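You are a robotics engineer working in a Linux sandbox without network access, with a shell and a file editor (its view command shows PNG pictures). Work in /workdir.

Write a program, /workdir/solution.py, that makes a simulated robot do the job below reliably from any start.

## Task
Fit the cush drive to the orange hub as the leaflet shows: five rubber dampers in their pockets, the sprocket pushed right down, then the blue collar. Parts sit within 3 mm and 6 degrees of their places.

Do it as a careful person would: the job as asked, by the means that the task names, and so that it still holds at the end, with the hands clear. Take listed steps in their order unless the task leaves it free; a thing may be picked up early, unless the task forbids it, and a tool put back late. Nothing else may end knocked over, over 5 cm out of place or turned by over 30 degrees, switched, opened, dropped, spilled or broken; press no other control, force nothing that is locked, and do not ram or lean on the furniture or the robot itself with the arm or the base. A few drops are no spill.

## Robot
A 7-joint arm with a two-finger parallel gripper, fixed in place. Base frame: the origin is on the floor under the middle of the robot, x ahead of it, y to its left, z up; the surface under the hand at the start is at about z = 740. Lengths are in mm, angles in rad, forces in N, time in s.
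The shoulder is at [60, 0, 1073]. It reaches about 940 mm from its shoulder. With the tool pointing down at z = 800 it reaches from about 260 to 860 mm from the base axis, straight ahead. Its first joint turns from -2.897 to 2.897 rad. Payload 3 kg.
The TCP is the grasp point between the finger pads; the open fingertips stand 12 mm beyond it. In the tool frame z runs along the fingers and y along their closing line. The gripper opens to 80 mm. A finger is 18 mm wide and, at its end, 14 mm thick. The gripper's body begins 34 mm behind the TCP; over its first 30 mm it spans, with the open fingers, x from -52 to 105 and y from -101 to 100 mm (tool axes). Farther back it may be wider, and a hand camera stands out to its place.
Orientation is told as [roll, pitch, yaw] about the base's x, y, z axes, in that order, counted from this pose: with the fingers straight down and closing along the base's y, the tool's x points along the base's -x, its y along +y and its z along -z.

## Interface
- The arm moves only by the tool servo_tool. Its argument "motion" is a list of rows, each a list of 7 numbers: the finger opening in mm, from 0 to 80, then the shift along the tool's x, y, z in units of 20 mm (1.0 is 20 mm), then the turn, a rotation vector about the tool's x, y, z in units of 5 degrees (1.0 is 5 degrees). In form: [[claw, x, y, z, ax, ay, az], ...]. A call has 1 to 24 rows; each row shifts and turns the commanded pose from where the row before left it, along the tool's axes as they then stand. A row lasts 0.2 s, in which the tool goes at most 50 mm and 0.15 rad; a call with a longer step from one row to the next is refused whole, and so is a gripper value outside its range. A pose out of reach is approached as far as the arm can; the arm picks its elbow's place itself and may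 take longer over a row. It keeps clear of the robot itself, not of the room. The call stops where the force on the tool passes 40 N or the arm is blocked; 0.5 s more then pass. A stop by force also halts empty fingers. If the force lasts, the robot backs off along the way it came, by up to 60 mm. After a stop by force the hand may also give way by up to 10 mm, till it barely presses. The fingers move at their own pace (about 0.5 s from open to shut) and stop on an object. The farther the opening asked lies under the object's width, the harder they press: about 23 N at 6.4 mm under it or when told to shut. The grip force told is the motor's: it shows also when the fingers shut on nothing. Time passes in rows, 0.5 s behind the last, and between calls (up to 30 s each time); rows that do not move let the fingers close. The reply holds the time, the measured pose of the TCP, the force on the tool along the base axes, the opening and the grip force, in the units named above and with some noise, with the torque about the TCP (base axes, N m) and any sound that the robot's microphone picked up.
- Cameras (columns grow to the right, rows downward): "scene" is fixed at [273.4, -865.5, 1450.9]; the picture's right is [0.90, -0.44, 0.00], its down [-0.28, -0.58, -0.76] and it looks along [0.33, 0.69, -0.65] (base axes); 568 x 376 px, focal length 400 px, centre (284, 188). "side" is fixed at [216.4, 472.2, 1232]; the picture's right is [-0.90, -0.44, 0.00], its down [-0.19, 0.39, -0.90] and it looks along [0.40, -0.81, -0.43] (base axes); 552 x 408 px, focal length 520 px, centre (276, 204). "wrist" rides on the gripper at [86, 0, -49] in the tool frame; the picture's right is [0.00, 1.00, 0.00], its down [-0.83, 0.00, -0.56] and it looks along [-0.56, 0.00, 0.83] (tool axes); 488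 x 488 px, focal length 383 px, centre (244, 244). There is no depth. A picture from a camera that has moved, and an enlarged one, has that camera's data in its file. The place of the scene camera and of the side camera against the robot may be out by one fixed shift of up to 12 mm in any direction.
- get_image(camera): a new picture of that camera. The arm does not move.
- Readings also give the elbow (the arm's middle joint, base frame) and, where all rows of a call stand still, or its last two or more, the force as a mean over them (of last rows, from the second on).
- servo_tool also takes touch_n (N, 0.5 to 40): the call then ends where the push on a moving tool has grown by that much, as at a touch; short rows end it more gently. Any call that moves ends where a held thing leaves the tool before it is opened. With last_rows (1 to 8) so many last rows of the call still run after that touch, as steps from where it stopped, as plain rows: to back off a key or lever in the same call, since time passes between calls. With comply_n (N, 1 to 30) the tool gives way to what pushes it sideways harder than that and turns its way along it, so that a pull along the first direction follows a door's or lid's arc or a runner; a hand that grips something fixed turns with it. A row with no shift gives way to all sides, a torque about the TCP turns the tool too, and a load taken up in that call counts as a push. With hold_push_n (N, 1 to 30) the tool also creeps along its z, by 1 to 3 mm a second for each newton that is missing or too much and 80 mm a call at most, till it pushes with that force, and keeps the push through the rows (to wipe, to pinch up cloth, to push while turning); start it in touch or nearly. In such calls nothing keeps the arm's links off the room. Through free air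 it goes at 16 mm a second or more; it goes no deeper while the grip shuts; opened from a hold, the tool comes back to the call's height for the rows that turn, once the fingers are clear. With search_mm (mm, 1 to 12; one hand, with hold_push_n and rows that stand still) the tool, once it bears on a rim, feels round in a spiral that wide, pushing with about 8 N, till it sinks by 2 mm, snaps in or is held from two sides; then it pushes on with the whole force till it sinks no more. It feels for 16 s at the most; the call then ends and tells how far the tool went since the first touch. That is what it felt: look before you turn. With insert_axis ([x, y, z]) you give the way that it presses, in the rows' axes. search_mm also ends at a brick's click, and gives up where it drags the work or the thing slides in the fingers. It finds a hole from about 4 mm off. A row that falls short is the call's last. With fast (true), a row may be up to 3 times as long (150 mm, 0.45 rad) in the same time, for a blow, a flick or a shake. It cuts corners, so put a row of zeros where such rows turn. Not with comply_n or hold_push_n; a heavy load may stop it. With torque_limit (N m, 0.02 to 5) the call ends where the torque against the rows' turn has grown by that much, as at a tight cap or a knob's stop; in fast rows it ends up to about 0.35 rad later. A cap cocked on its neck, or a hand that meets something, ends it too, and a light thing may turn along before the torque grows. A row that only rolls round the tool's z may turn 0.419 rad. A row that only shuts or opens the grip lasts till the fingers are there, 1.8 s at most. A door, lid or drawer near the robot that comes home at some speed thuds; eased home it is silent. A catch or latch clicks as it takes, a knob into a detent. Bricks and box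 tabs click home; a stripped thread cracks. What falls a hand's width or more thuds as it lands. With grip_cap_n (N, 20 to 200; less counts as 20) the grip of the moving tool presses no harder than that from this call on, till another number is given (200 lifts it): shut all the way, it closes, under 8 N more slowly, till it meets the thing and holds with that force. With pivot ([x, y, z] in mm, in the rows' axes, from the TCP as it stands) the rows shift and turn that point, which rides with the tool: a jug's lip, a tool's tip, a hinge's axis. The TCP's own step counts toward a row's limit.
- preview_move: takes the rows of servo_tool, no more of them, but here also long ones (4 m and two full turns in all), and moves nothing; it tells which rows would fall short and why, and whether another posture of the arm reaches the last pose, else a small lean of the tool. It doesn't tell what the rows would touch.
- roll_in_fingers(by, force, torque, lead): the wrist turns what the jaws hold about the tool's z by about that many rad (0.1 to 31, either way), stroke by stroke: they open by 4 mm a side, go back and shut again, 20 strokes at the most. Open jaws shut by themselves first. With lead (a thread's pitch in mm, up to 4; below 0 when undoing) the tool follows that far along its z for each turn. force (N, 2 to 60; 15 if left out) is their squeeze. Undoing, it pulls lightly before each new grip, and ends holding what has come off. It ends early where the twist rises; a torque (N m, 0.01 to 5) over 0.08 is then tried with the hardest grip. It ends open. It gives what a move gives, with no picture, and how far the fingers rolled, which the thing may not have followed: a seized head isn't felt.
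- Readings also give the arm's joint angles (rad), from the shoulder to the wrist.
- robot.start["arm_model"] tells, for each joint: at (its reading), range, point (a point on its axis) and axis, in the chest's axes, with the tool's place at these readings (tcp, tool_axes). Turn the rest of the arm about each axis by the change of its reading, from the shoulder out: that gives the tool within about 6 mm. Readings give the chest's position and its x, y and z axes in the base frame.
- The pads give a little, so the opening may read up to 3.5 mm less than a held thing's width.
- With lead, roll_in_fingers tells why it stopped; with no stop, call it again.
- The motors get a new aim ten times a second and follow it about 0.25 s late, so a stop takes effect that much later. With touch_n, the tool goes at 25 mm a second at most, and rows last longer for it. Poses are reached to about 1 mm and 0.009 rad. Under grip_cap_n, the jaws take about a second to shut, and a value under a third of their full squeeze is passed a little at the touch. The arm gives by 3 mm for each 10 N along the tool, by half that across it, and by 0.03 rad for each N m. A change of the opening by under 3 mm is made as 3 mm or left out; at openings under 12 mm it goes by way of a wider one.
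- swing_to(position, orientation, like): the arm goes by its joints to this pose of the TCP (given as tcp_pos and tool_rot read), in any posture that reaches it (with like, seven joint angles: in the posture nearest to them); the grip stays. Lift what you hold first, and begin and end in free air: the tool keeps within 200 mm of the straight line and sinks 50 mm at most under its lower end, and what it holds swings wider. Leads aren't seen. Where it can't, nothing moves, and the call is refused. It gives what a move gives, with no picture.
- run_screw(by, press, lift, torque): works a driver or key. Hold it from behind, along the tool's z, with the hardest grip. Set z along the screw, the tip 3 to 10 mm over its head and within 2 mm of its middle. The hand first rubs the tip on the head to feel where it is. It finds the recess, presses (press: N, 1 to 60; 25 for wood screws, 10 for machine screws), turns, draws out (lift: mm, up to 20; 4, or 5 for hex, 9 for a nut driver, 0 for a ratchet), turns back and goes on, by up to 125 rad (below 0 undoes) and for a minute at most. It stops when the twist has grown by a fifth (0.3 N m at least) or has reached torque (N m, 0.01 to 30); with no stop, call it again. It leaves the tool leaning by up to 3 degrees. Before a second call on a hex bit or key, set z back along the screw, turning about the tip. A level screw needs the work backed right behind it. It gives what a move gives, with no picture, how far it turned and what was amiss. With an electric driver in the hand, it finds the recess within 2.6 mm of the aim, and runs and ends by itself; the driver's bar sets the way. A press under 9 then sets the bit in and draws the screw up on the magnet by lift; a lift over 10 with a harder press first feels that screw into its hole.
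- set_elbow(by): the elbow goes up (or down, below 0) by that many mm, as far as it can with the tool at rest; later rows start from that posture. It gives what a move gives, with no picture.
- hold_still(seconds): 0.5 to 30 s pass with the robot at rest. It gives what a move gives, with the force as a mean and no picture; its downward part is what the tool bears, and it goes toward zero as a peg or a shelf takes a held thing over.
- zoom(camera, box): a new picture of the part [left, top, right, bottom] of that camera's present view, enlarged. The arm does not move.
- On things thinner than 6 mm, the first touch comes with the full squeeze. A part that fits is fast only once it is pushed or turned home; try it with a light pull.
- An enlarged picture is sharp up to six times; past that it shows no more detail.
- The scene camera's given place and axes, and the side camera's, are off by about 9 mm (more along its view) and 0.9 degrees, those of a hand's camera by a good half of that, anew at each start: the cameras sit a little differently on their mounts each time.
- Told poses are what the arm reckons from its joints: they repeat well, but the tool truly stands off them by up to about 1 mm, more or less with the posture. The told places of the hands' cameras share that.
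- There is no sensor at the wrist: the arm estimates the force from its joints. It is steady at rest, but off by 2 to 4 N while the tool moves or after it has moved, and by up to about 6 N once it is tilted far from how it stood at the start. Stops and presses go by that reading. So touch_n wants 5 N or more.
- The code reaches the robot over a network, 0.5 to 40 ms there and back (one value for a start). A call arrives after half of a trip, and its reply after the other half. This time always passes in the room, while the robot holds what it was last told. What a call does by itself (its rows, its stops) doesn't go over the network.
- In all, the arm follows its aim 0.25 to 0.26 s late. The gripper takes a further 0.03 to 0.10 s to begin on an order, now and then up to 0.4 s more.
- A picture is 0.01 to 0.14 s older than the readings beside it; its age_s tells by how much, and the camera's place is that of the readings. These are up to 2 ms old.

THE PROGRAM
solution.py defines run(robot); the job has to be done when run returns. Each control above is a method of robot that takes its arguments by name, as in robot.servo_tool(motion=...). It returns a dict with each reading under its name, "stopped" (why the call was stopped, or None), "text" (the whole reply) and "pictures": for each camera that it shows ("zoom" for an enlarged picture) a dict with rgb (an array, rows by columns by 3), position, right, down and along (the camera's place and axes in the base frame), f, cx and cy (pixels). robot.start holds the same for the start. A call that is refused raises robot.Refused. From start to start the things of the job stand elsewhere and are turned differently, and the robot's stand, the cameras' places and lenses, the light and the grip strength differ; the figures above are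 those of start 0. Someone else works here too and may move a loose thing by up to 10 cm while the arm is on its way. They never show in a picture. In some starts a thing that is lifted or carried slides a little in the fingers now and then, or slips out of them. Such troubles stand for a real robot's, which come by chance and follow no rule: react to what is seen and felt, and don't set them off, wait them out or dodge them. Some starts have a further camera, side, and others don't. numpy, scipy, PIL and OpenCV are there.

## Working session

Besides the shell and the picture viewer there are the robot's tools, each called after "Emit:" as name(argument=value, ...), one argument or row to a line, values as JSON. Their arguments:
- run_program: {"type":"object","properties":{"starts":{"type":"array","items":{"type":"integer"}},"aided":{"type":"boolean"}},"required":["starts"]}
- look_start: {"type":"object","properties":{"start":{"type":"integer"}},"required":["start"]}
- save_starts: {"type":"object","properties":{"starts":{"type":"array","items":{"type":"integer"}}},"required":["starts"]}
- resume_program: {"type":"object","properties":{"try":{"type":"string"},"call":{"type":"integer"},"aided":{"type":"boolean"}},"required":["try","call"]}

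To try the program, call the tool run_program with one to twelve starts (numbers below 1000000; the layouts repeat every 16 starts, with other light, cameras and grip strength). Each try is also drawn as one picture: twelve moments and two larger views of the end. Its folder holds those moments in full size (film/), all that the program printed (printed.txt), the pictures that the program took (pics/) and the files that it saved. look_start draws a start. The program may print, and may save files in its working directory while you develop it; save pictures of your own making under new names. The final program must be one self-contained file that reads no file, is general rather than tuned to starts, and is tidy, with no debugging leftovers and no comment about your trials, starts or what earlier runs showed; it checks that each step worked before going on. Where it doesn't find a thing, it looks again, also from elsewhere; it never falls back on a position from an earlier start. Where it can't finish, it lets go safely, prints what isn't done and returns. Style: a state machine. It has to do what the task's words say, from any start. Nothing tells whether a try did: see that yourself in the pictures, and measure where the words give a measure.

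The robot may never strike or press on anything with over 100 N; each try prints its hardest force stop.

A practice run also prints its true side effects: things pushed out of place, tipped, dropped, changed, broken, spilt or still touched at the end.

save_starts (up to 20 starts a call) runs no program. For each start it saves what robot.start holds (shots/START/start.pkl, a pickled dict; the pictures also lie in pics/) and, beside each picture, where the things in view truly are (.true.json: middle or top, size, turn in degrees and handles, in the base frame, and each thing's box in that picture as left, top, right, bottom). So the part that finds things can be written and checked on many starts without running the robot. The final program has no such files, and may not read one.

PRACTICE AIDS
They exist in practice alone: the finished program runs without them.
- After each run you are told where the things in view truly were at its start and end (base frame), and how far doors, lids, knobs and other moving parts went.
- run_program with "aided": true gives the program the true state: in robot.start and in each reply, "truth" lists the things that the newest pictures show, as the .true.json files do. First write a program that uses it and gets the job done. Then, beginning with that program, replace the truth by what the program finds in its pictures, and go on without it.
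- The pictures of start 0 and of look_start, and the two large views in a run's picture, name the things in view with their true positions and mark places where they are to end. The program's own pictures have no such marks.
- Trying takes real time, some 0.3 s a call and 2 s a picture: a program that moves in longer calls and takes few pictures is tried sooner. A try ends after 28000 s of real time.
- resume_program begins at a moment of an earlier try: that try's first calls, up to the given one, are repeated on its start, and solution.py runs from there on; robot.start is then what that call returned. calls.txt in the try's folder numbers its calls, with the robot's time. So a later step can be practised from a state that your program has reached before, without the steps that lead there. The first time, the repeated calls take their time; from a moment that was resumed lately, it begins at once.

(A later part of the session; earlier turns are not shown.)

```bash
cd /workdir; ls runs/003_start0 runs/003_start0/pics; cat runs/003_start0/calls.txt; cat runs/003_start0/pics/001*.json; python3 -c "
from PIL import Image; import glob
for f in sorted(glob.glob('runs/003_start0/pics/*.png')): print(f, Image.open(f).size)"
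```

```text
runs/003_start0:
calls.txt
film
film.png
pics
printed.txt
solution.py

runs/003_start0/pics:
000_scene.json
000_scene.png
000_side.json
000_side.png
000_wrist.json
000_wrist.png
001_zoom.json
001_zoom.png
002_zoom.json
002_zoom.png
003_zoom.json
003_zoom.png
004_zoom.json
004_zoom.png
005_zoom.json
005_zoom.png
006_zoom.json
006_zoom.png
007_zoom.json
007_zoom.png
009_wrist.json
009_wrist.png
010_zoom.json
010_zoom.png
012_wrist.json
012_wrist.png
014_wrist.json
014_wrist.png
017_wrist.json
017_wrist.png
019_wrist.json
019_wrist.png
021_wrist.json
021_wrist.png
1 0.1 s zoom
2 0.1 s zoom
3 0.1 s zoom
4 0.1 s zoom
5 0.1 s zoom
6 0.1 s zoom
7 0.1 s zoom
8 2.0 s swing_to
9 2.0 s get_image
10 2.0 s zoom
11 3.6 s swing_to
12 3.6 s get_image
13 5.0 s swing_to
14 5.0 s get_image
15 6.3 s swing_to
16 6.3 s get_image
17 8.0 s swing_to
18 8.0 s get_image
19 10.4 s swing_to
20 10.4 s get_image
{"position": [216.4, 472.2, 1232.0], "right": [-0.8978, -0.4403, 0.0], "down": [-0.1899, 0.3872, -0.9022], "along": [0.3973, -0.8101, -0.4312], "f": 1010.5, "cx": 536.2, "cy": 289.5, "age_s": 0.033}runs/003_start0/pics/000_scene.png (568, 376)
runs/003_start0/pics/000_side.png (552, 408)
runs/003_start0/pics/000_wrist.png (488, 488)
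runs/003_start0/pics/001_zoom.png (552, 408)
runs/003_start0/pics/002_zoom.png (552, 408)
runs/003_start0/pics/003_zoom.png (552, 408)
runs/003_start0/pics/004_zoom.png (552, 408)
runs/003_start0/pics/005_zoom.png (552, 408)
runs/003_start0/pics/006_zoom.png (552, 408)
runs/003_start0/pics/007_zoom.png (552, 408)
runs/003_start0/pics/009_wrist.png (488, 488)
runs/003_start0/pics/010_zoom.png (488, 488)
runs/003_start0/pics/012_wrist.png (488, 488)
runs/003_start0/pics/014_wrist.png (488, 488)
runs/003_start0/pics/017_wrist.png (488, 488)
runs/003_start0/pics/019_wrist.png (488, 488)
runs/003_start0/pics/021_wrist.png (488, 488)
```

View /workdir/runs/003_start0/film.png

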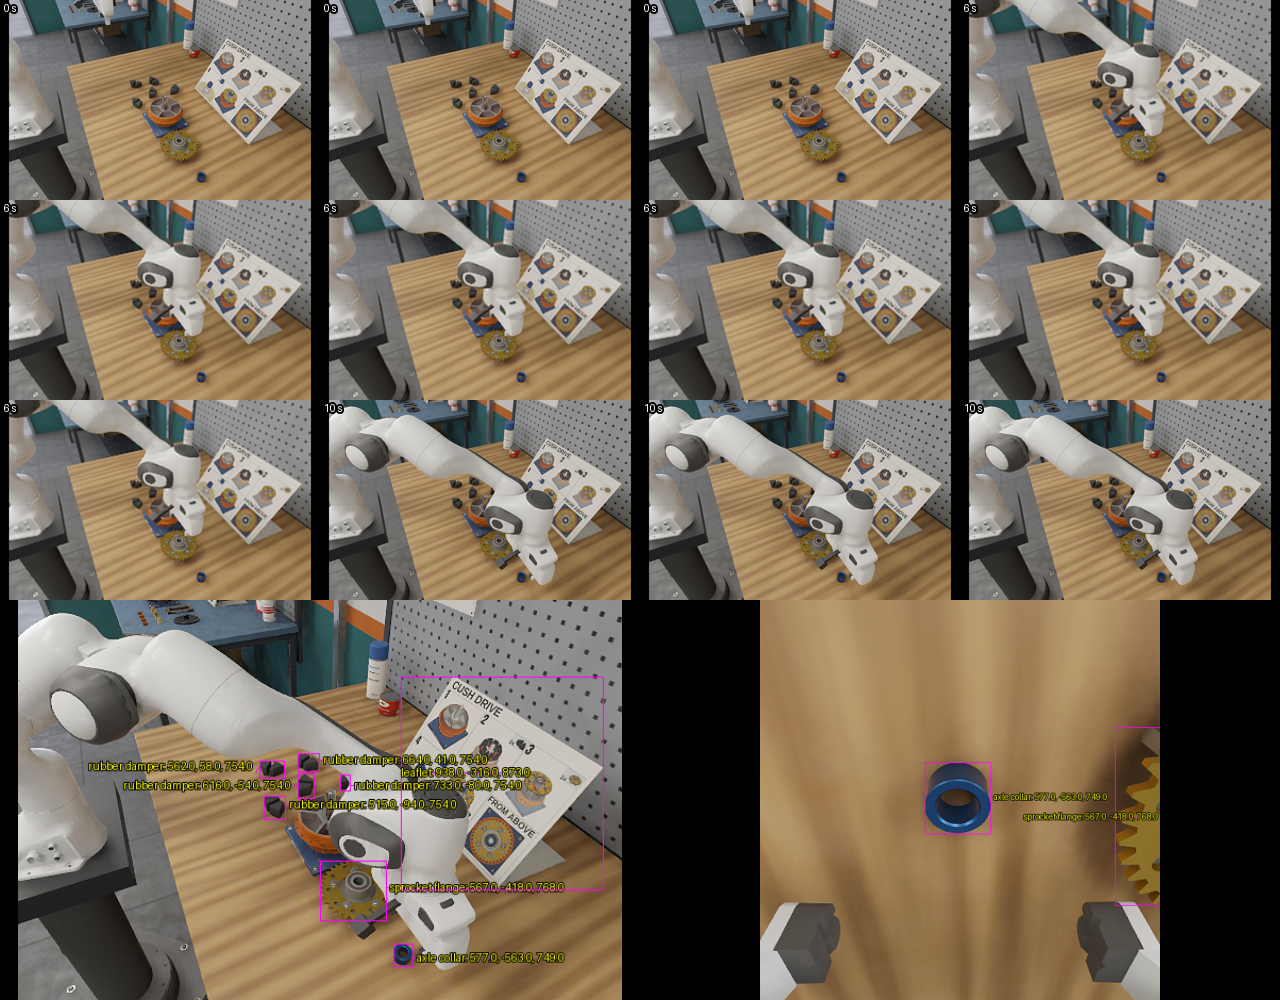

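```bash
cd /workdir; cat > my/sheet.py <<'EOF'
import sys
from PIL import Image, ImageDraw
out=sys.argv[1]; cols=int(sys.argv[2]); sc=float(sys.argv[3]); fs=sys.argv[4:]
ims=[Image.open(f).convert('RGB') for f in fs]
ims=[i.resize((int(i.width*sc),int(i.height*sc)),Image.LANCZOS) for i in ims]
w=max(i.width for i in ims); h=max(i.height for i in ims)
S=Image.new('RGB',(w*cols,h*((len(ims)+cols-1)//cols)))
for k,(i,f) in enumerate(zip(ims,fs)):
    ImageDraw.Draw(i).text((4,4),'/'.join(f.split('/')[-3:]),fill=(255,0,0)); S.paste(i,((k%cols)*w,(k//cols)*h))
S.save(out)
EOF
P=runs/003_start0/pics; python3 my/sheet.py my/a.png 3 1.2 $P/00[1-7]_zoom.png; python3 my/sheet.py my/b.png 3 1.3 $P/009_wrist.png $P/010_zoom.png $P/01[2479]_wrist.png
```

```text
(no output)
```

View /workdir/my/a.png

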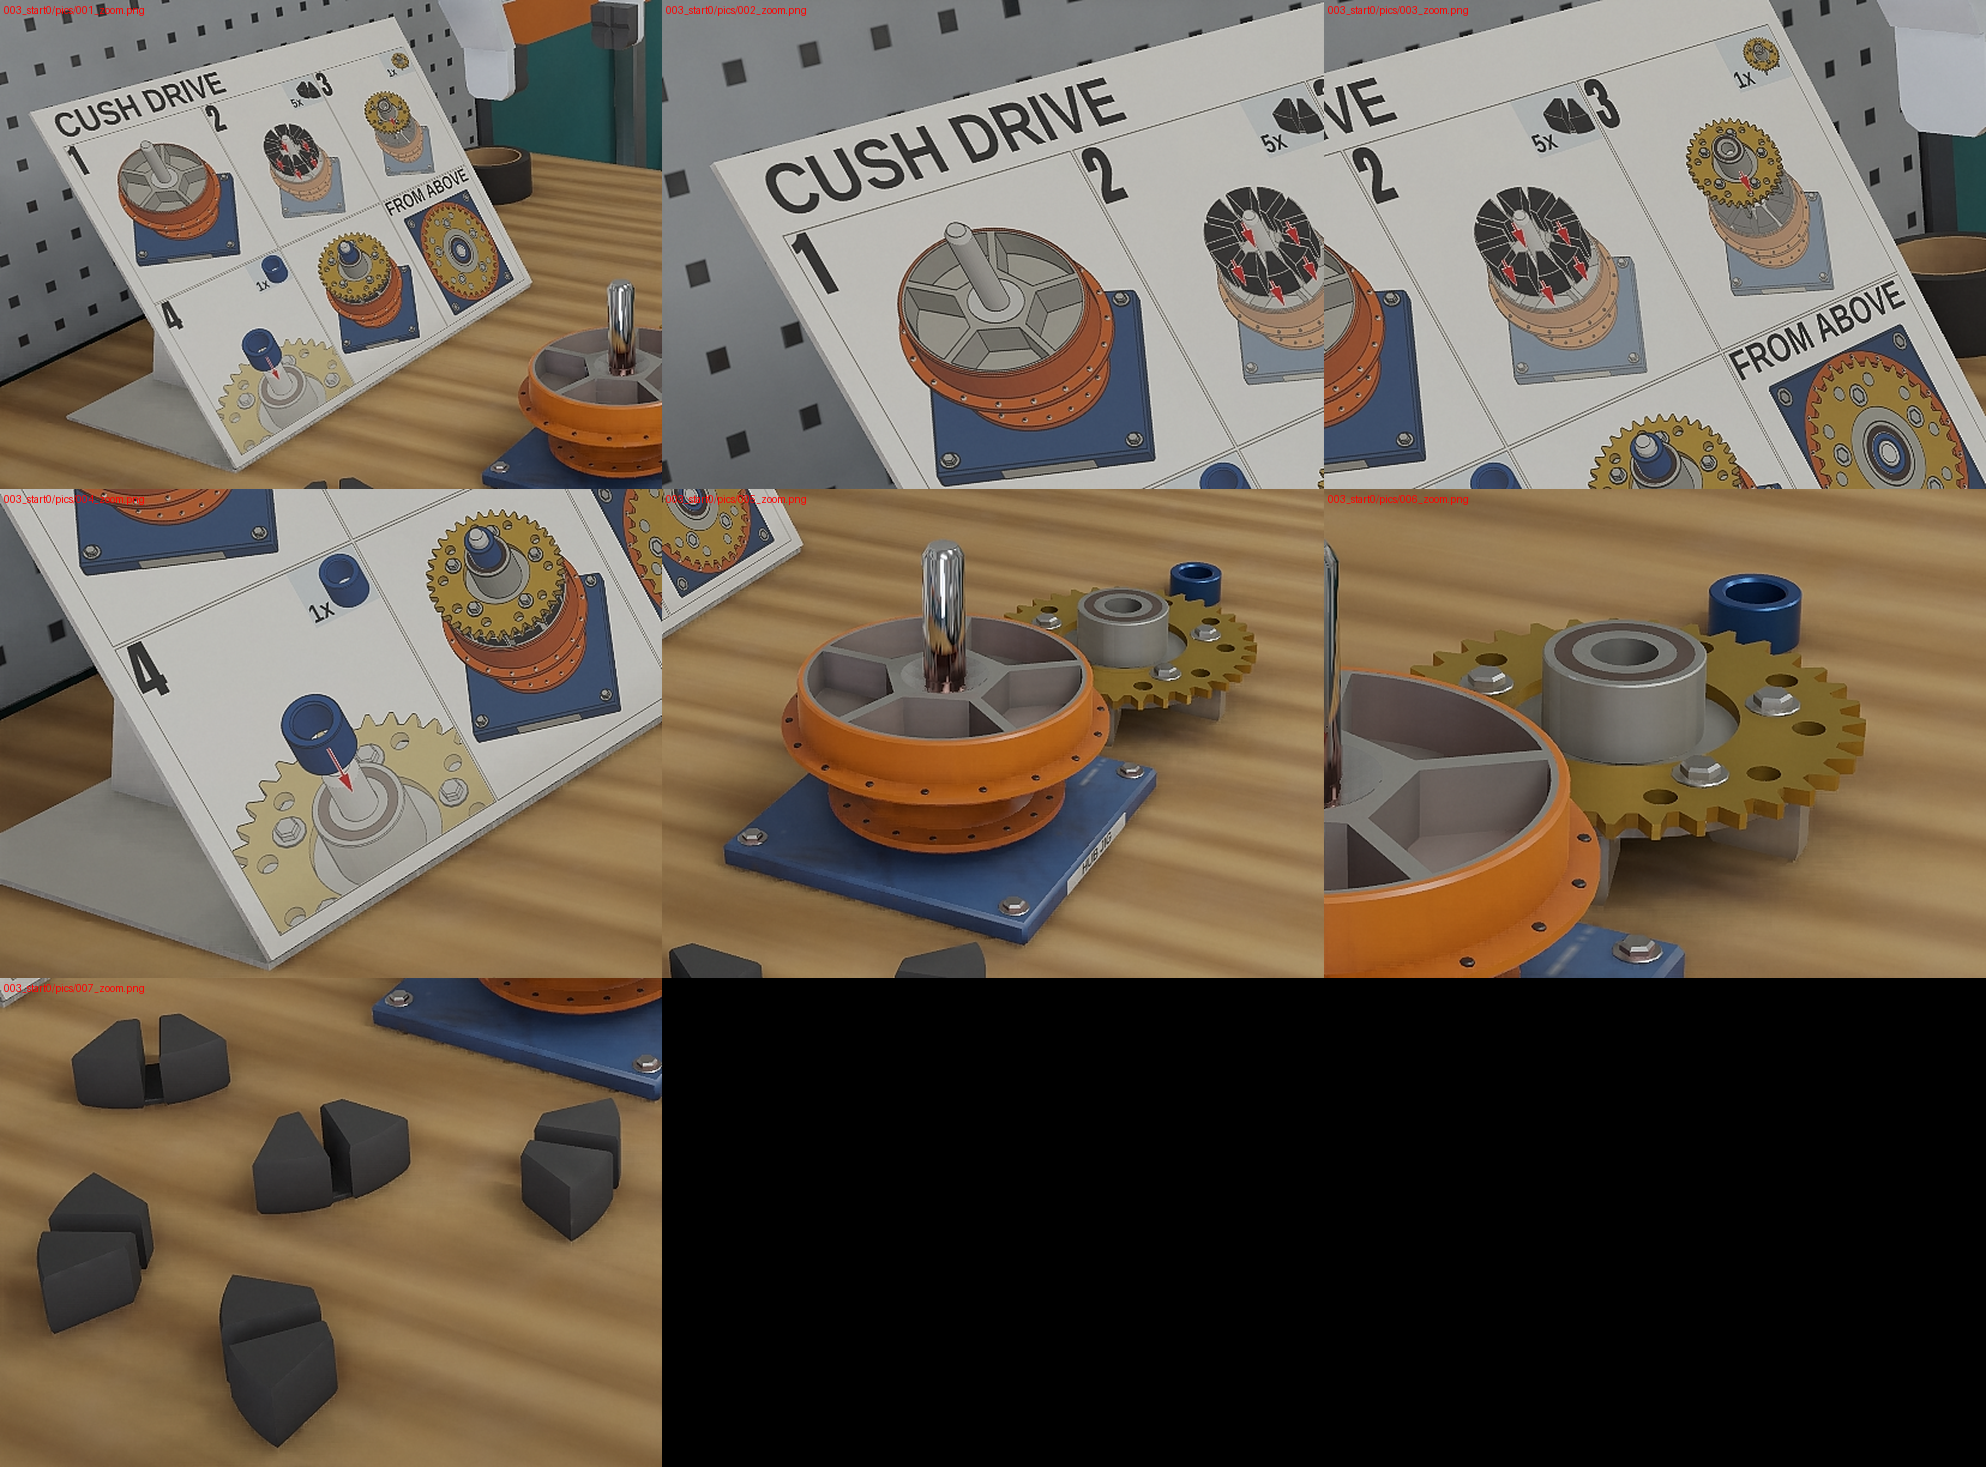

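View /workdir/my/b.png

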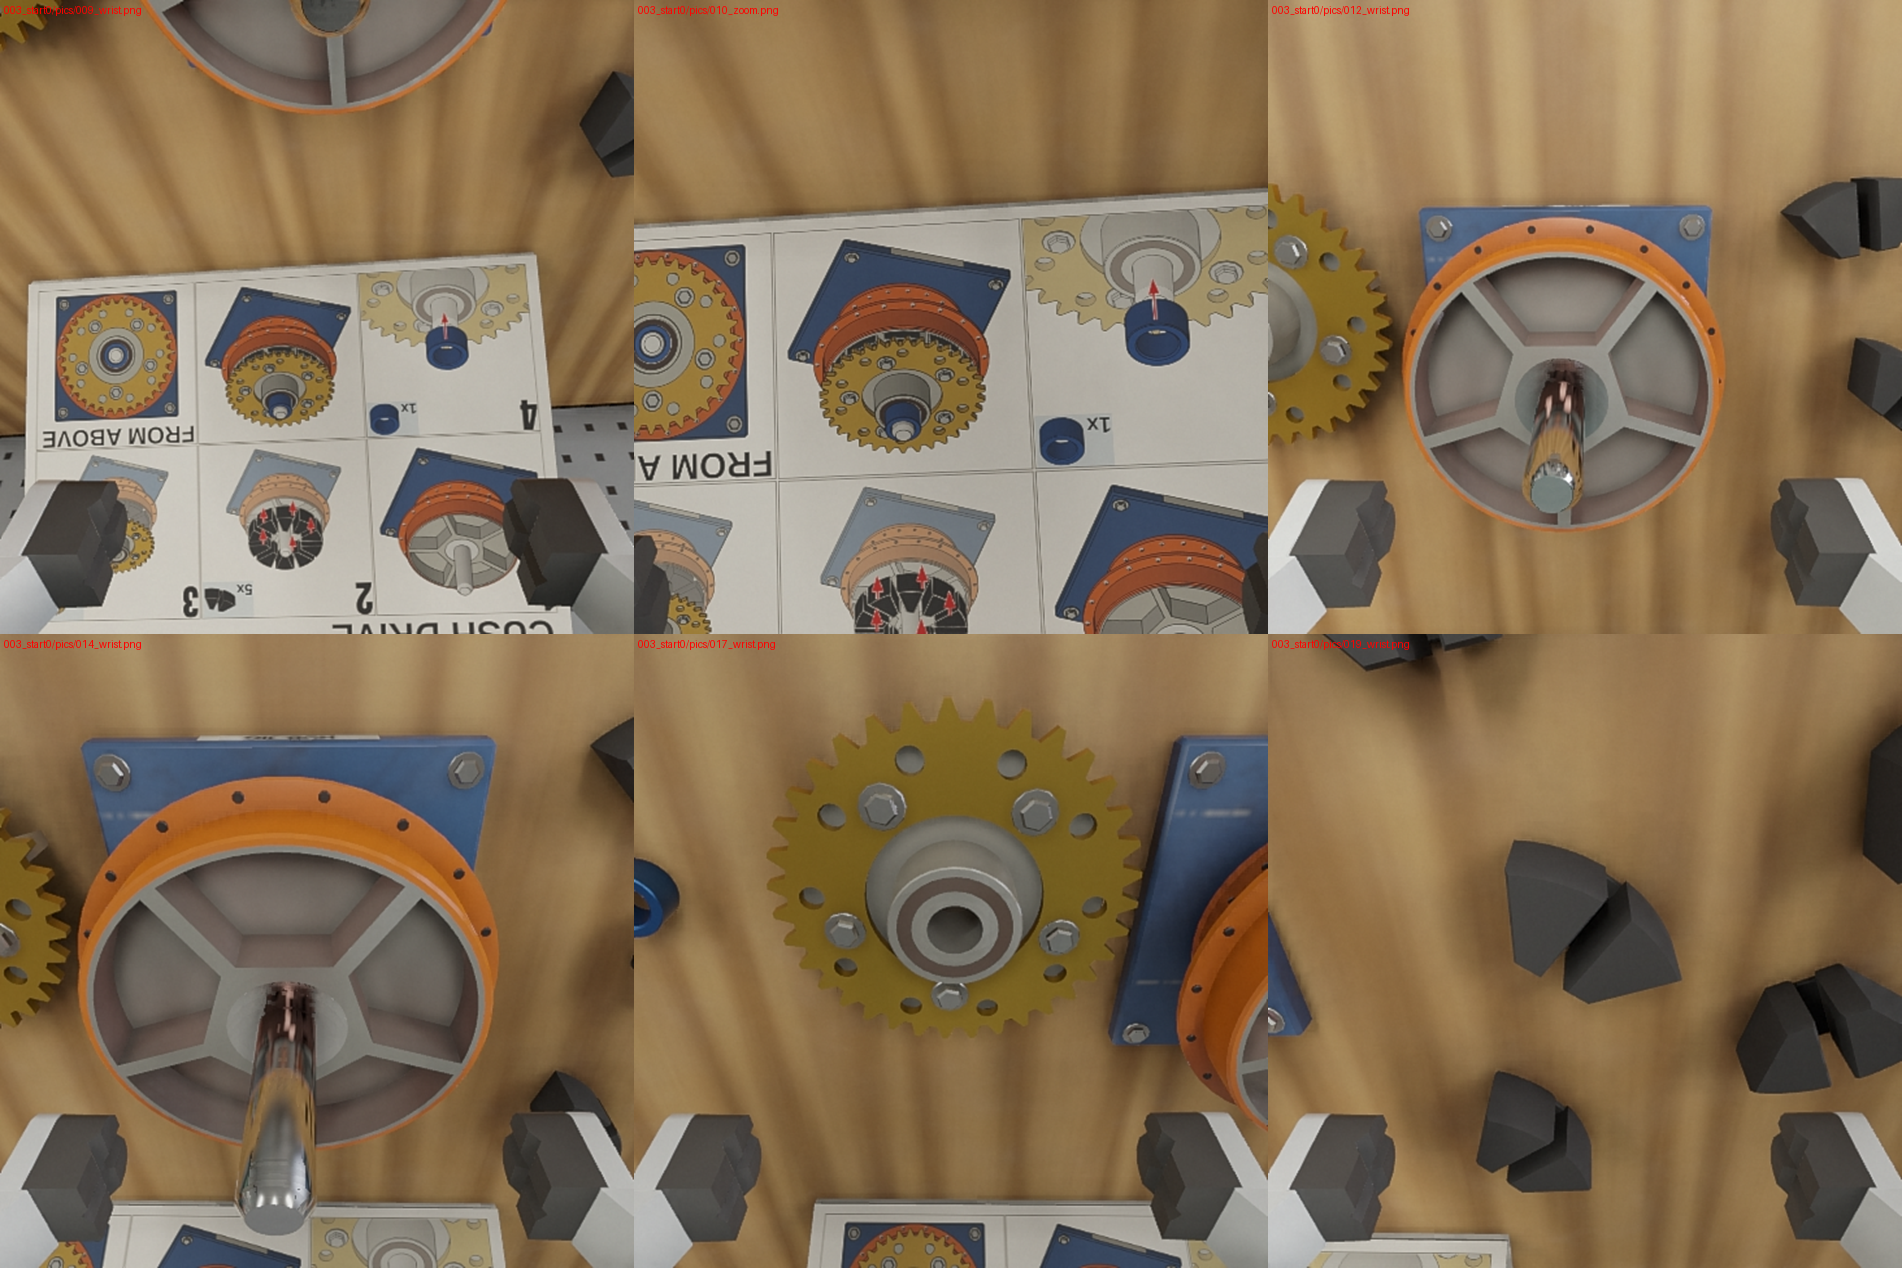

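```bash
cd /workdir; cat > solution.py <<'EOF'
import numpy as np, pickle
from scipy.spatial.transform import Rotation as Rot
R0=np.diag([-1.,1,-1])
def rot(rpy): return Rot.from_euler('xyz',rpy).as_matrix()@R0
CP=np.array([86,0,-49.]); CA=np.array([-0.563,0,0.8265])
def run(robot):
    log=[]
    def view(target,dist,pitch,yaw,zoom=None,tag=''):
        R=rot([0,pitch,yaw]); p=np.array(target)-R@(CP+dist*CA)
        try:
            r=robot.swing_to(position=list(p),orientation=[0,pitch,yaw])
        except robot.Refused as e:
            print('refused',tag,e); return
        robot.hold_still(seconds=0.5)
        r=robot.get_image(camera='wrist'); r['tag']=tag; log.append(r)
        print(tag,r['tcp_pos'],r['tool_rot'],r['joint angles'])
        if zoom:
            r=robot.zoom(camera='wrist',box=zoom); r['tag']=tag+'z'; log.append(r)
    H=[570,-242,815]
    view(H,260,0.6,0,[94,94,394,394],'hub0')
    view(H,260,0.3,-1.2,[94,94,394,394],'hub1')
    view(H,260,0.3,1.2,[94,94,394,394],'hub2')
    view(H,260,0.0,0,[94,94,394,394],'hub3')
    view(H,260,0.0,-2.4,[94,94,394,394],'hub4')
    view([567,-418,780],260,0.6,0,[114,114,374,374],'spr0')
    view([567,-418,770],330,-0.5,1.2,[134,134,354,354],'spr1')
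    view([567,-418,770],330,-0.5,0.3,[134,134,354,354],'spr2')
    view([562,58,768],260,0.6,0,[174,174,314,314],'dam0')
    view([562,58,754],260,0,0.84,[174,174,314,314],'dam1')
    view([562,58,754],260,0,0.84-3.14,[174,174,314,314],'dam2')
    view([562,58,754],260,0,0.84-1.57,[174,174,314,314],'dam3')
    view([938,-316,873],400,-0.4,0,None,'leaf')
    for b in ([50,130,250,330],[240,130,440,330],[150,200,350,400]):
        robot.zoom(camera='wrist',box=b)
    robot.swing_to(position=[450,0,1000],orientation=[0,0,0.45])
    r=robot.get_image(camera='side'); log.append(r)
    r=robot.get_image(camera='scene'); log.append(r)
    robot.swing_to(position=[450,0,950],orientation=[0,0,0.45-1.57])
    r=robot.get_image(camera='side'); log.append(r)
    r=robot.get_image(camera='scene'); log.append(r)
    pickle.dump(log,open('log.pkl','wb'))
EOF
```

```text
(no output)
```

Emit:
run_program(
  starts=[0],
  aided=true,
)

```text
start 0: the program crashed; ended at 4 s after 3 calls; force stops 0; side effects: none; picture: runs/004_start0/film.png
truly, at the start (base frame, mm): rubber damper middle [515.0, -94.0, 754.0], turned -168.0 degrees; rubber damper middle [616.0, -54.0, 754.0], turned 144.0 degrees; rubber damper middle [562.0, 58.0, 754.0], turned 48.0 degrees; rubber damper middle [664.0, 41.0, 754.0], turned 25.0 degrees; rubber damper middle [733.0, -80.0, 754.0], turned 129.0 degrees; sprocket flange middle [567.0, -418.0, 768.0], turned -165.0 degrees; axle collar middle [577.0, -563.0, 749.0], turned -63.0 degrees
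truly, at the end (base frame, mm): rubber damper middle [515.0, -94.0, 754.0], turned -168.0 degrees; rubber damper middle [616.0, -54.0, 754.0], turned 144.0 degrees; rubber damper middle [562.0, 58.0, 754.0], turned 48.0 degrees; rubber damper middle [664.0, 41.0, 754.0], turned 25.0 degrees; rubber damper middle [733.0, -80.0, 754.0], turned 129.0 degrees; sprocket flange middle [567.0, -418.0, 768.0], turned -165.0 degrees; axle collar middle [577.0, -563.0, 749.0], turned -63.0 degrees; leaflet middle [938.0, -316.0, 873.0], turned -92.0 degrees
Traceback (most recent call last):
  File "solution.py", line 20, in run
    view(H,260,0.6,0,[94,94,394,394],'hub0')
    ~~~~^^^^^^^^^^^^^^^^^^^^^^^^^^^^^^^^^^^^
  File "solution.py", line 16, in view
    print(tag,r['tcp_pos'],r['tool_rot'],r['joint angles'])
              ~^^^^^^^^^^^
KeyError: 'tcp_pos'
```

```bash
cd /workdir; python3 - <<'EOF'
s=open('solution.py').read()
s=s.replace("""        robot.hold_still(seconds=0.5)
        r=robot.get_image(camera='wrist'); r['tag']=tag; log.append(r)""","""        h=robot.hold_still(seconds=0.5)
        r=dict(h); r.update(robot.get_image(camera='wrist')); r['tag']=tag; log.append(r)""")
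s=s.replace("r=robot.zoom(camera='wrist',box=zoom); r['tag']","r=dict(h); r.update(robot.zoom(camera='wrist',box=zoom)); r['tag']")
open('solution.py','w').write(s)
EOF
```

```text
(no output)
```

Emit:
run_program(
  starts=[0],
  aided=true,
)

```text
start 0: the program ran to its end; ended at 49 s after 60 calls; force stops 4, the hardest at 49 N; side effects: none; picture: runs/005_start0/film.png
truly, at the start (base frame, mm): rubber damper middle [515.0, -94.0, 754.0], turned -168.0 degrees; rubber damper middle [616.0, -54.0, 754.0], turned 144.0 degrees; rubber damper middle [562.0, 58.0, 754.0], turned 48.0 degrees; rubber damper middle [664.0, 41.0, 754.0], turned 25.0 degrees; rubber damper middle [733.0, -80.0, 754.0], turned 129.0 degrees; sprocket flange middle [567.0, -418.0, 768.0], turned -165.0 degrees; axle collar middle [577.0, -563.0, 749.0], turned -63.0 degrees
truly, at the end (base frame, mm): rubber damper middle [515.0, -94.0, 754.0], turned -168.0 degrees; rubber damper middle [616.0, -54.0, 754.0], turned 144.0 degrees; rubber damper middle [562.0, 58.0, 754.0], turned 48.0 degrees; rubber damper middle [664.0, 41.0, 754.0], turned 25.0 degrees; rubber damper middle [733.0, -80.0, 754.0], turned 129.0 degrees; sprocket flange middle [567.0, -418.0, 768.0], turned -165.0 degrees; axle collar middle [577.0, -563.0, 749.0], turned -63.0 degrees
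hub0 [613.6, -242.0, 986.2] [0.002, 0.604, 0.001] [-0.267, 0.637, -0.103, 1.339, -0.145, 1.735, -0.351]
hub1 [566.6, -233.7, 990.8] [-0.003, 0.296, -1.197] [-0.093, 0.264, -0.428, 1.929, 0.309, 1.227, 0.536]
hub2 [567.3, -250.2, 991.5] [0.0, 0.297, 1.201] [-0.623, 0.152, 0.244, 2.105, -0.419, 0.93, -1.323]
hub3 [509.6, -242.4, 981.0] [-0.002, 0.002, -0.002] [-0.653, 0.007, 0.159, 2.311, -0.005, 0.824, -0.489]
hub4 [614.5, -201.4, 981.2] [0.0, 0.0, -2.4] [-2.332, -0.67, 1.827, 1.974, 0.74, 1.101, 1.569]
spr0 [610.8, -418.0, 950.9] [0.002, 0.597, 0.0] [-0.508, 1.086, -0.106, 0.66, -0.232, 1.901, -0.6]
spr1 [496.6, -599.6, 918.5] [-0.002, -0.499, 1.199] [-1.159, 1.176, 0.309, 0.616, 0.117, 1.667, -2.199]
spr2 [380.8, -475.4, 918.5] [0.0, -0.503, 0.304] [-1.089, 0.276, 0.019, 2.162, 0.756, 0.75, -1.95]
dam0 [580.6, -230.2, 903.6] [0.44, 0.021, 0.164] [-0.169, 0.464, -0.375, 1.885, 0.524, 1.194, -0.983]
dam1 [579.9, -229.2, 902.2] [0.393, 0.023, 0.183] [-0.148, 0.447, -0.38, 1.913, 0.49, 1.147, -0.976]
dam2 [576.1, -230.1, 900.5] [0.349, 0.007, 0.337] [-0.194, 0.428, -0.314, 1.93, 0.4, 1.108, -1.068]
dam3 [579.0, -227.5, 899.5] [0.309, 0.044, 0.258] [-0.164, 0.422, -0.328, 1.946, 0.377, 1.073, -0.96]
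leaf [700.2, -316.0, 1077.8] [-0.004, -0.396, -0.002] [-0.351, 0.339, -0.154, 1.71, 0.333, 0.766, -0.688]
```

```bash
cd /workdir; P=runs/005_start0/pics; ls $P/*.png | tr '\n' ' '; ls runs/005_start0; Z=($(ls $P/*zoom.png)); python3 my/sheet.py my/a.png 4 1.0 ${Z[@]:0:8}
```

```text
runs/005_start0/pics/000_scene.png runs/005_start0/pics/000_side.png runs/005_start0/pics/000_wrist.png runs/005_start0/pics/003_wrist.png runs/005_start0/pics/004_zoom.png runs/005_start0/pics/008_wrist.png runs/005_start0/pics/009_zoom.png runs/005_start0/pics/013_wrist.png runs/005_start0/pics/014_zoom.png runs/005_start0/pics/017_wrist.png runs/005_start0/pics/018_zoom.png runs/005_start0/pics/022_wrist.png runs/005_start0/pics/023_zoom.png runs/005_start0/pics/027_wrist.png runs/005_start0/pics/028_zoom.png runs/005_start0/pics/031_wrist.png runs/005_start0/pics/032_zoom.png runs/005_start0/pics/036_wrist.png runs/005_start0/pics/037_zoom.png runs/005_start0/pics/040_wrist.png runs/005_start0/pics/041_zoom.png runs/005_start0/pics/045_wrist.png runs/005_start0/pics/046_zoom.png runs/005_start0/pics/049_wrist.png runs/005_start0/pics/050_zoom.png runs/005_start0/pics/054_wrist.png runs/005_start0/pics/055_zoom.png runs/005_start0/pics/058_wrist.png runs/005_start0/pics/059_zoom.png runs/005_start0/pics/060_zoom.png runs/005_start0/pics/061_zoom.png runs/005_start0/pics/063_side.png runs/005_start0/pics/064_scene.png runs/005_start0/pics/066_side.png runs/005_start0/pics/067_scene.png calls.txt
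film
film.png
log.pkl
pics
printed.txt
solution.py
```

View /workdir/my/a.png

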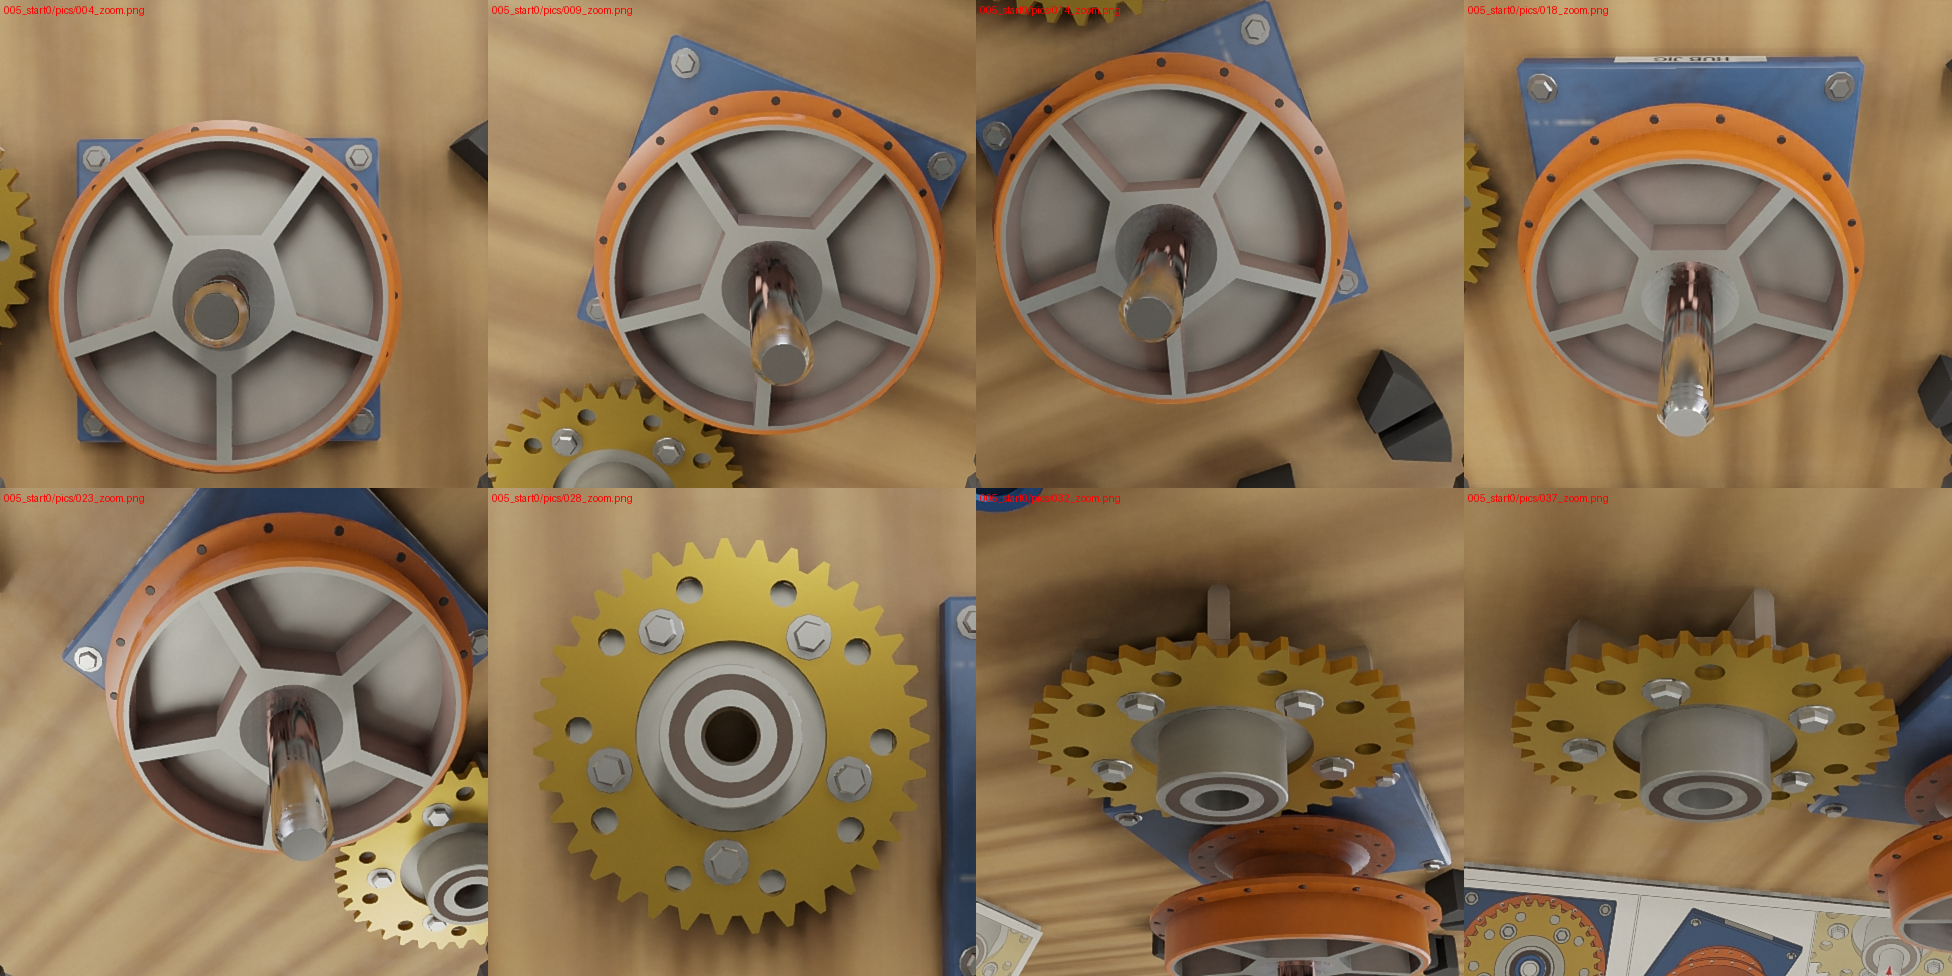

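```bash
cd /workdir; cat > my/geo.py <<'EOF'
import numpy as np, json, pickle, cv2
from PIL import Image
def load(path):
    c=json.load(open(path+'.json')); c={k:(np.array(v) if isinstance(v,list) else v) for k,v in c.items()}
    c['rgb']=np.array(Image.open(path+'.png').convert('RGB')); return c
def ray(c,u,v):
    d=c['along']+c['right']*(u-c['cx'])/c['f']+c['down']*(v-c['cy'])/c['f']; return d/np.linalg.norm(d)
def proj(c,P):
    d=np.asarray(P,float)-c['position']; z=d@c['along']
    return np.stack([c['cx']+c['f']*(d@c['right'])/z,c['cy']+c['f']*(d@c['down'])/z],-1)
def tri(obs):
    A=np.zeros((3,3));b=np.zeros(3)
    for c,u,v in obs:
        d=ray(c,u,v);M=np.eye(3)-np.outer(d,d);A+=M;b+=M@c['position']
    p=np.linalg.solve(A,b); return p,[np.round(proj(c,p)-[u,v],1).tolist() for c,u,v in obs]
EOF
cd my; python3 -c "
from geo import *
P='../runs/005_start0/pics/'
C=[load(P+n+'_zoom') for n in ['004','009','014','018','023']]
print('centre',tri(list(zip(C,[224,284,190,226,291],[299,290,250,298,237]))))
print('axle top',tri(list(zip(C,[215,296,173,221,303],[314,364,318,421,357]))))
print('bolt',tri(list(zip([C[0],C[1],C[3]],[96,453,79],[158,166,88]))))
print('bolt',tri(list(zip([C[0],C[2],C[3]],[358,19,376],[157,136,87]))))
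"; cd ..; P=runs/005_start0/pics;  python3 my/sheet.py my/a.png 3 1.1 $P/058_wrist.png $P/059_zoom.png $P/060_zoom.png $P/061_zoom.png $P/063_side.png $P/066_side.png
```

```text
centre (array([ 591.44894782, -250.60493179,  825.30140321]), [[-0.2, -2.1], [1.3, -4.0], [-0.4, -0.6], [0.2, 0.8], [3.4, 1.7]])
axle top (array([ 590.81141016, -250.39230277,  891.15518619]), [[2.4, -1.7], [0.4, -1.9], [0.6, -2.1], [0.5, 1.2], [3.7, 1.2]])
bolt (array([ 529.16807265, -236.44443769,  962.14322146]), [[181.0, -143.0], [-409.2, 206.9], [197.7, 418.4]])
bolt (array([ 529.03432927, -253.27145908,  962.55409498]), [[-173.3, -143.5], [422.2, 212.8], [-190.7, 420.8]])
```

View /workdir/my/a.png

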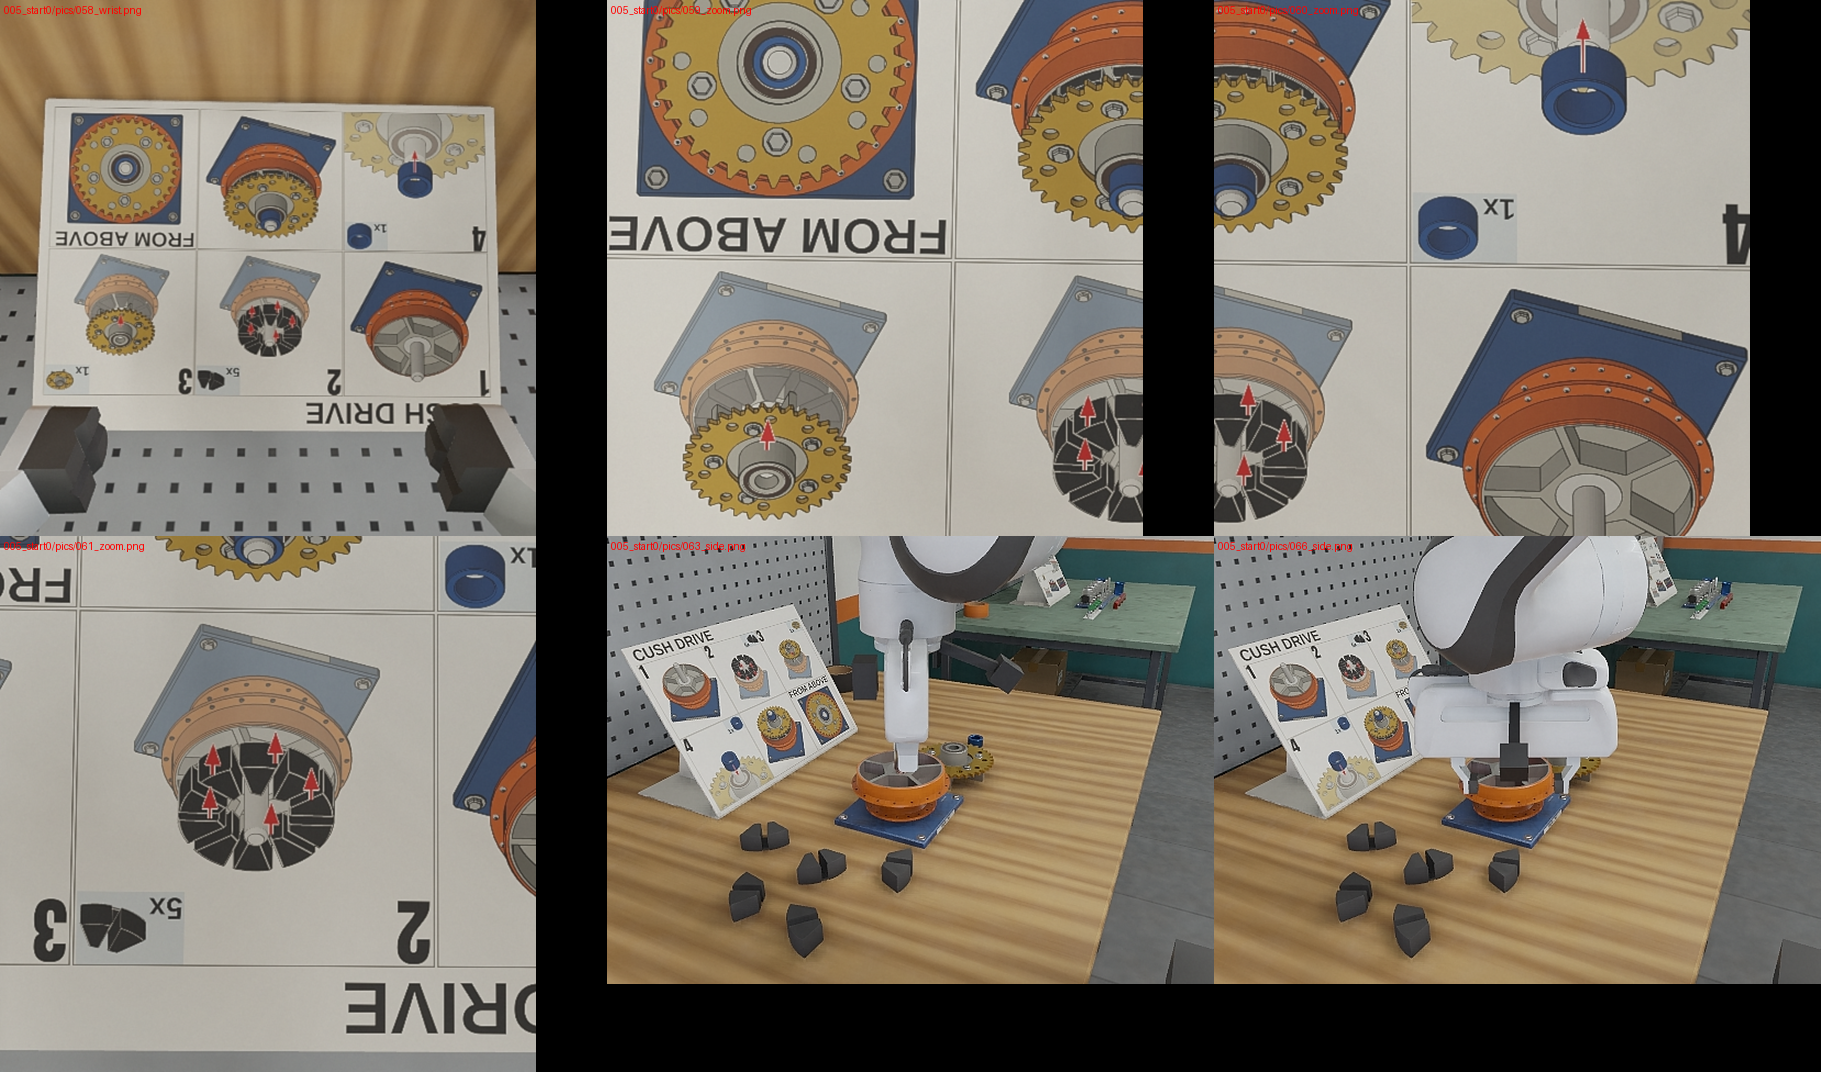

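```bash
cd /workdir; cat > solution.py <<'EOF'
import numpy as np, pickle
from scipy.spatial.transform import Rotation as Rot
R0=np.diag([-1.,1,-1])
def rot(rpy): return Rot.from_euler('xyz',rpy).as_matrix()@R0
def rpy(R): return Rot.from_matrix(R@R0).as_euler('xyz').tolist()
CP=np.array([86,0,-49.]); CA=np.array([-0.563,0,0.8265])
def run(robot):
    log=[]
    def view(target,dist,pitch,yaw,zoom=None,tag=''):
        R=rot([0,pitch,yaw]); p=np.array(target)-R@(CP+dist*CA)
        try:
            r=robot.swing_to(position=list(p),orientation=[0,pitch,yaw])
        except robot.Refused as e:
            print('refused',tag,e); return
        h=robot.hold_still(seconds=0.5)
        r=dict(h); r.update(robot.zoom(camera='wrist',box=zoom)); r['tag']=tag; log.append(r)
        print(tag,r['tcp_pos'],r['tool_rot'],r['joint angles'])
    c=robot.start['pictures']['side']
    def zoomat(p,half,tag):
        h=robot.hold_still(seconds=0.5)
        d=np.array(p)-c['position']; z=d@c['along']; u=c['cx']+c['f']*(d@c['right'])/z; v=c['cy']+c['f']*(d@c['down'])/z
        k=half*c['f']/z
        r=dict(h); r.update(robot.zoom(camera='side',box=[int(u-k*1.35),int(v-k),int(u+k*1.35),int(v+k)])); r['tag']=tag; log.append(r)
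    p=c['position']+560*c['along']+40*c['down']
    R=np.stack([c['right'],-c['along'],c['down']],1)
    print(np.linalg.det(R))
    print(robot.swing_to(position=list(p),orientation=rpy(R))['text'])
    zoomat(p-R[:,2]*45,95,'hand_x')
    robot.servo_tool(motion=[[38,0,0,0,0,0,0]]*3)
    R=np.stack([-c['along'],-c['right'],c['down']],1)
    print(robot.swing_to(position=list(p),orientation=rpy(R))['text'])
    zoomat(p-R[:,2]*45,95,'hand_y')
    zoomat(p-R[:,2]*10,45,'hand_y')
    r=robot.get_image(camera='wrist'); log.append(r)
    robot.servo_tool(motion=[[0,0,0,0,0,0,0]]*3)
    zoomat(p-R[:,2]*10,45,'hand_y')
    r=robot.get_image(camera='wrist'); log.append(r)
    robot.servo_tool(motion=[[80,0,0,0,0,0,0]]*3)
    B=[164,164,324,324]
    view([562,58,768],260,0.6,0,B,'dam0')
    view([562,58,754],260,0,0.84,B,'dam1')
    view([562,58,754],260,-0.3,0.84,B,'dam1b')
    view([562,58,754],260,0,0.84-1.57,B,'dam3')
    view([562,58,754],260,0,0.84-3.14,B,'dam2')
    pickle.dump(log,open('log.pkl','wb'))
EOF
```

```text
(no output)
```

Emit:
run_program(
  starts=[0],
  aided=true,
)

```text
start 0: the program ran to its end; ended at 34 s after 30 calls; force stops 0; side effects: none; picture: runs/006_start0/film.png
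truly, at the start (base frame, mm): rubber damper middle [515.0, -94.0, 754.0], turned -168.0 degrees; rubber damper middle [616.0, -54.0, 754.0], turned 144.0 degrees; rubber damper middle [562.0, 58.0, 754.0], turned 48.0 degrees; rubber damper middle [664.0, 41.0, 754.0], turned 25.0 degrees; rubber damper middle [733.0, -80.0, 754.0], turned 129.0 degrees; sprocket flange middle [567.0, -418.0, 768.0], turned -165.0 degrees; axle collar middle [577.0, -563.0, 749.0], turned -63.0 degrees
truly, at the end (base frame, mm): rubber damper middle [515.0, -94.0, 754.0], turned -168.0 degrees; rubber damper middle [616.0, -54.0, 754.0], turned 144.0 degrees; rubber damper middle [562.0, 58.0, 754.0], turned 48.0 degrees; rubber damper middle [664.0, 41.0, 754.0], turned 25.0 degrees; rubber damper middle [733.0, -80.0, 754.0], turned 129.0 degrees; sprocket flange middle [567.0, -418.0, 768.0], turned -165.0 degrees; axle collar middle [577.0, -563.0, 749.0], turned -63.0 degrees
0.99995117399
t: 1.9
tcp_pos: [431.4, 34.3, 954.7]
tool_rot: [0.448, 0.002, 0.457]
contact_force: [1.1, -0.1, 0.8]
wrist_torque: [0.09, 0.17, 0.03]
opening: 79.9
gripper_force: 0.1
joint angles: [0.553, -0.264, -0.62, 2.632, 0.293, 0.965, -0.688]
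elbow: [69.9, -50.1, 1396.2]
chest position: [-0.0, -0.0, 1073.0]
chest axes: [[1.0, 0.0, 0.0], [0.0, 1.0, 0.0], [0.0, 0.0, 1.0]]
t: 6.7
tcp_pos: [431.3, 34.3, 954.4]
tool_rot: [0.001, 0.448, -1.113]
contact_force: [0.7, -1.3, 0.2]
wrist_torque: [0.25, 0.12, -0.02]
opening: 38.3
gripper_force: 0.1
joint angles: [-0.452, -0.227, 0.389, 2.615, 0.545, 1.054, 0.682]
elbow: [76.1, 27.0, 1398.1]
chest position: [-0.0, -0.0, 1073.0]
chest axes: [[1.0, 0.0, 0.0], [0.0, 1.0, 0.0], [0.0, 0.0, 1.0]]
dam0 [605.6, 58.3, 939.2] [0.002, 0.602, 0.0] [0.127, 0.52, -0.047, 1.646, 0.07, 1.578, 0.058]
dam1 [521.4, 13.1, 919.5] [0.0, 0.003, 0.836] [0.028, -0.002, 0.002, 2.517, -0.003, 0.63, -0.805]
dam1b [491.2, -21.3, 894.6] [0.005, -0.3, 0.84] [0.014, -0.04, -0.054, 2.695, 0.677, 0.374, -1.503]
dam3 [517.0, 97.5, 920.1] [-0.002, 0.002, -0.728] [0.106, 0.012, 0.103, 2.498, 0.0, 0.635, 0.939]
dam2 [602.1, 103.2, 920.0] [0.0, -0.002, -2.297] [-0.841, 0.443, 1.052, 2.178, -0.541, 0.81, -3.426]
```

```bash
cd /workdir; P=runs/006_start0/pics; ls $P/*.png | tr '\n' ' '; python3 my/sheet.py my/a.png 4 0.9 $(ls $P/*.png | tail -n +4)
```

```text
runs/006_start0/pics/000_scene.png runs/006_start0/pics/000_side.png runs/006_start0/pics/000_wrist.png runs/006_start0/pics/003_zoom.png runs/006_start0/pics/008_zoom.png runs/006_start0/pics/010_zoom.png runs/006_start0/pics/011_wrist.png runs/006_start0/pics/014_zoom.png runs/006_start0/pics/015_wrist.png runs/006_start0/pics/020_zoom.png runs/006_start0/pics/024_zoom.png runs/006_start0/pics/027_zoom.png runs/006_start0/pics/031_zoom.png runs/006_start0/pics/035_zoom.png 
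```

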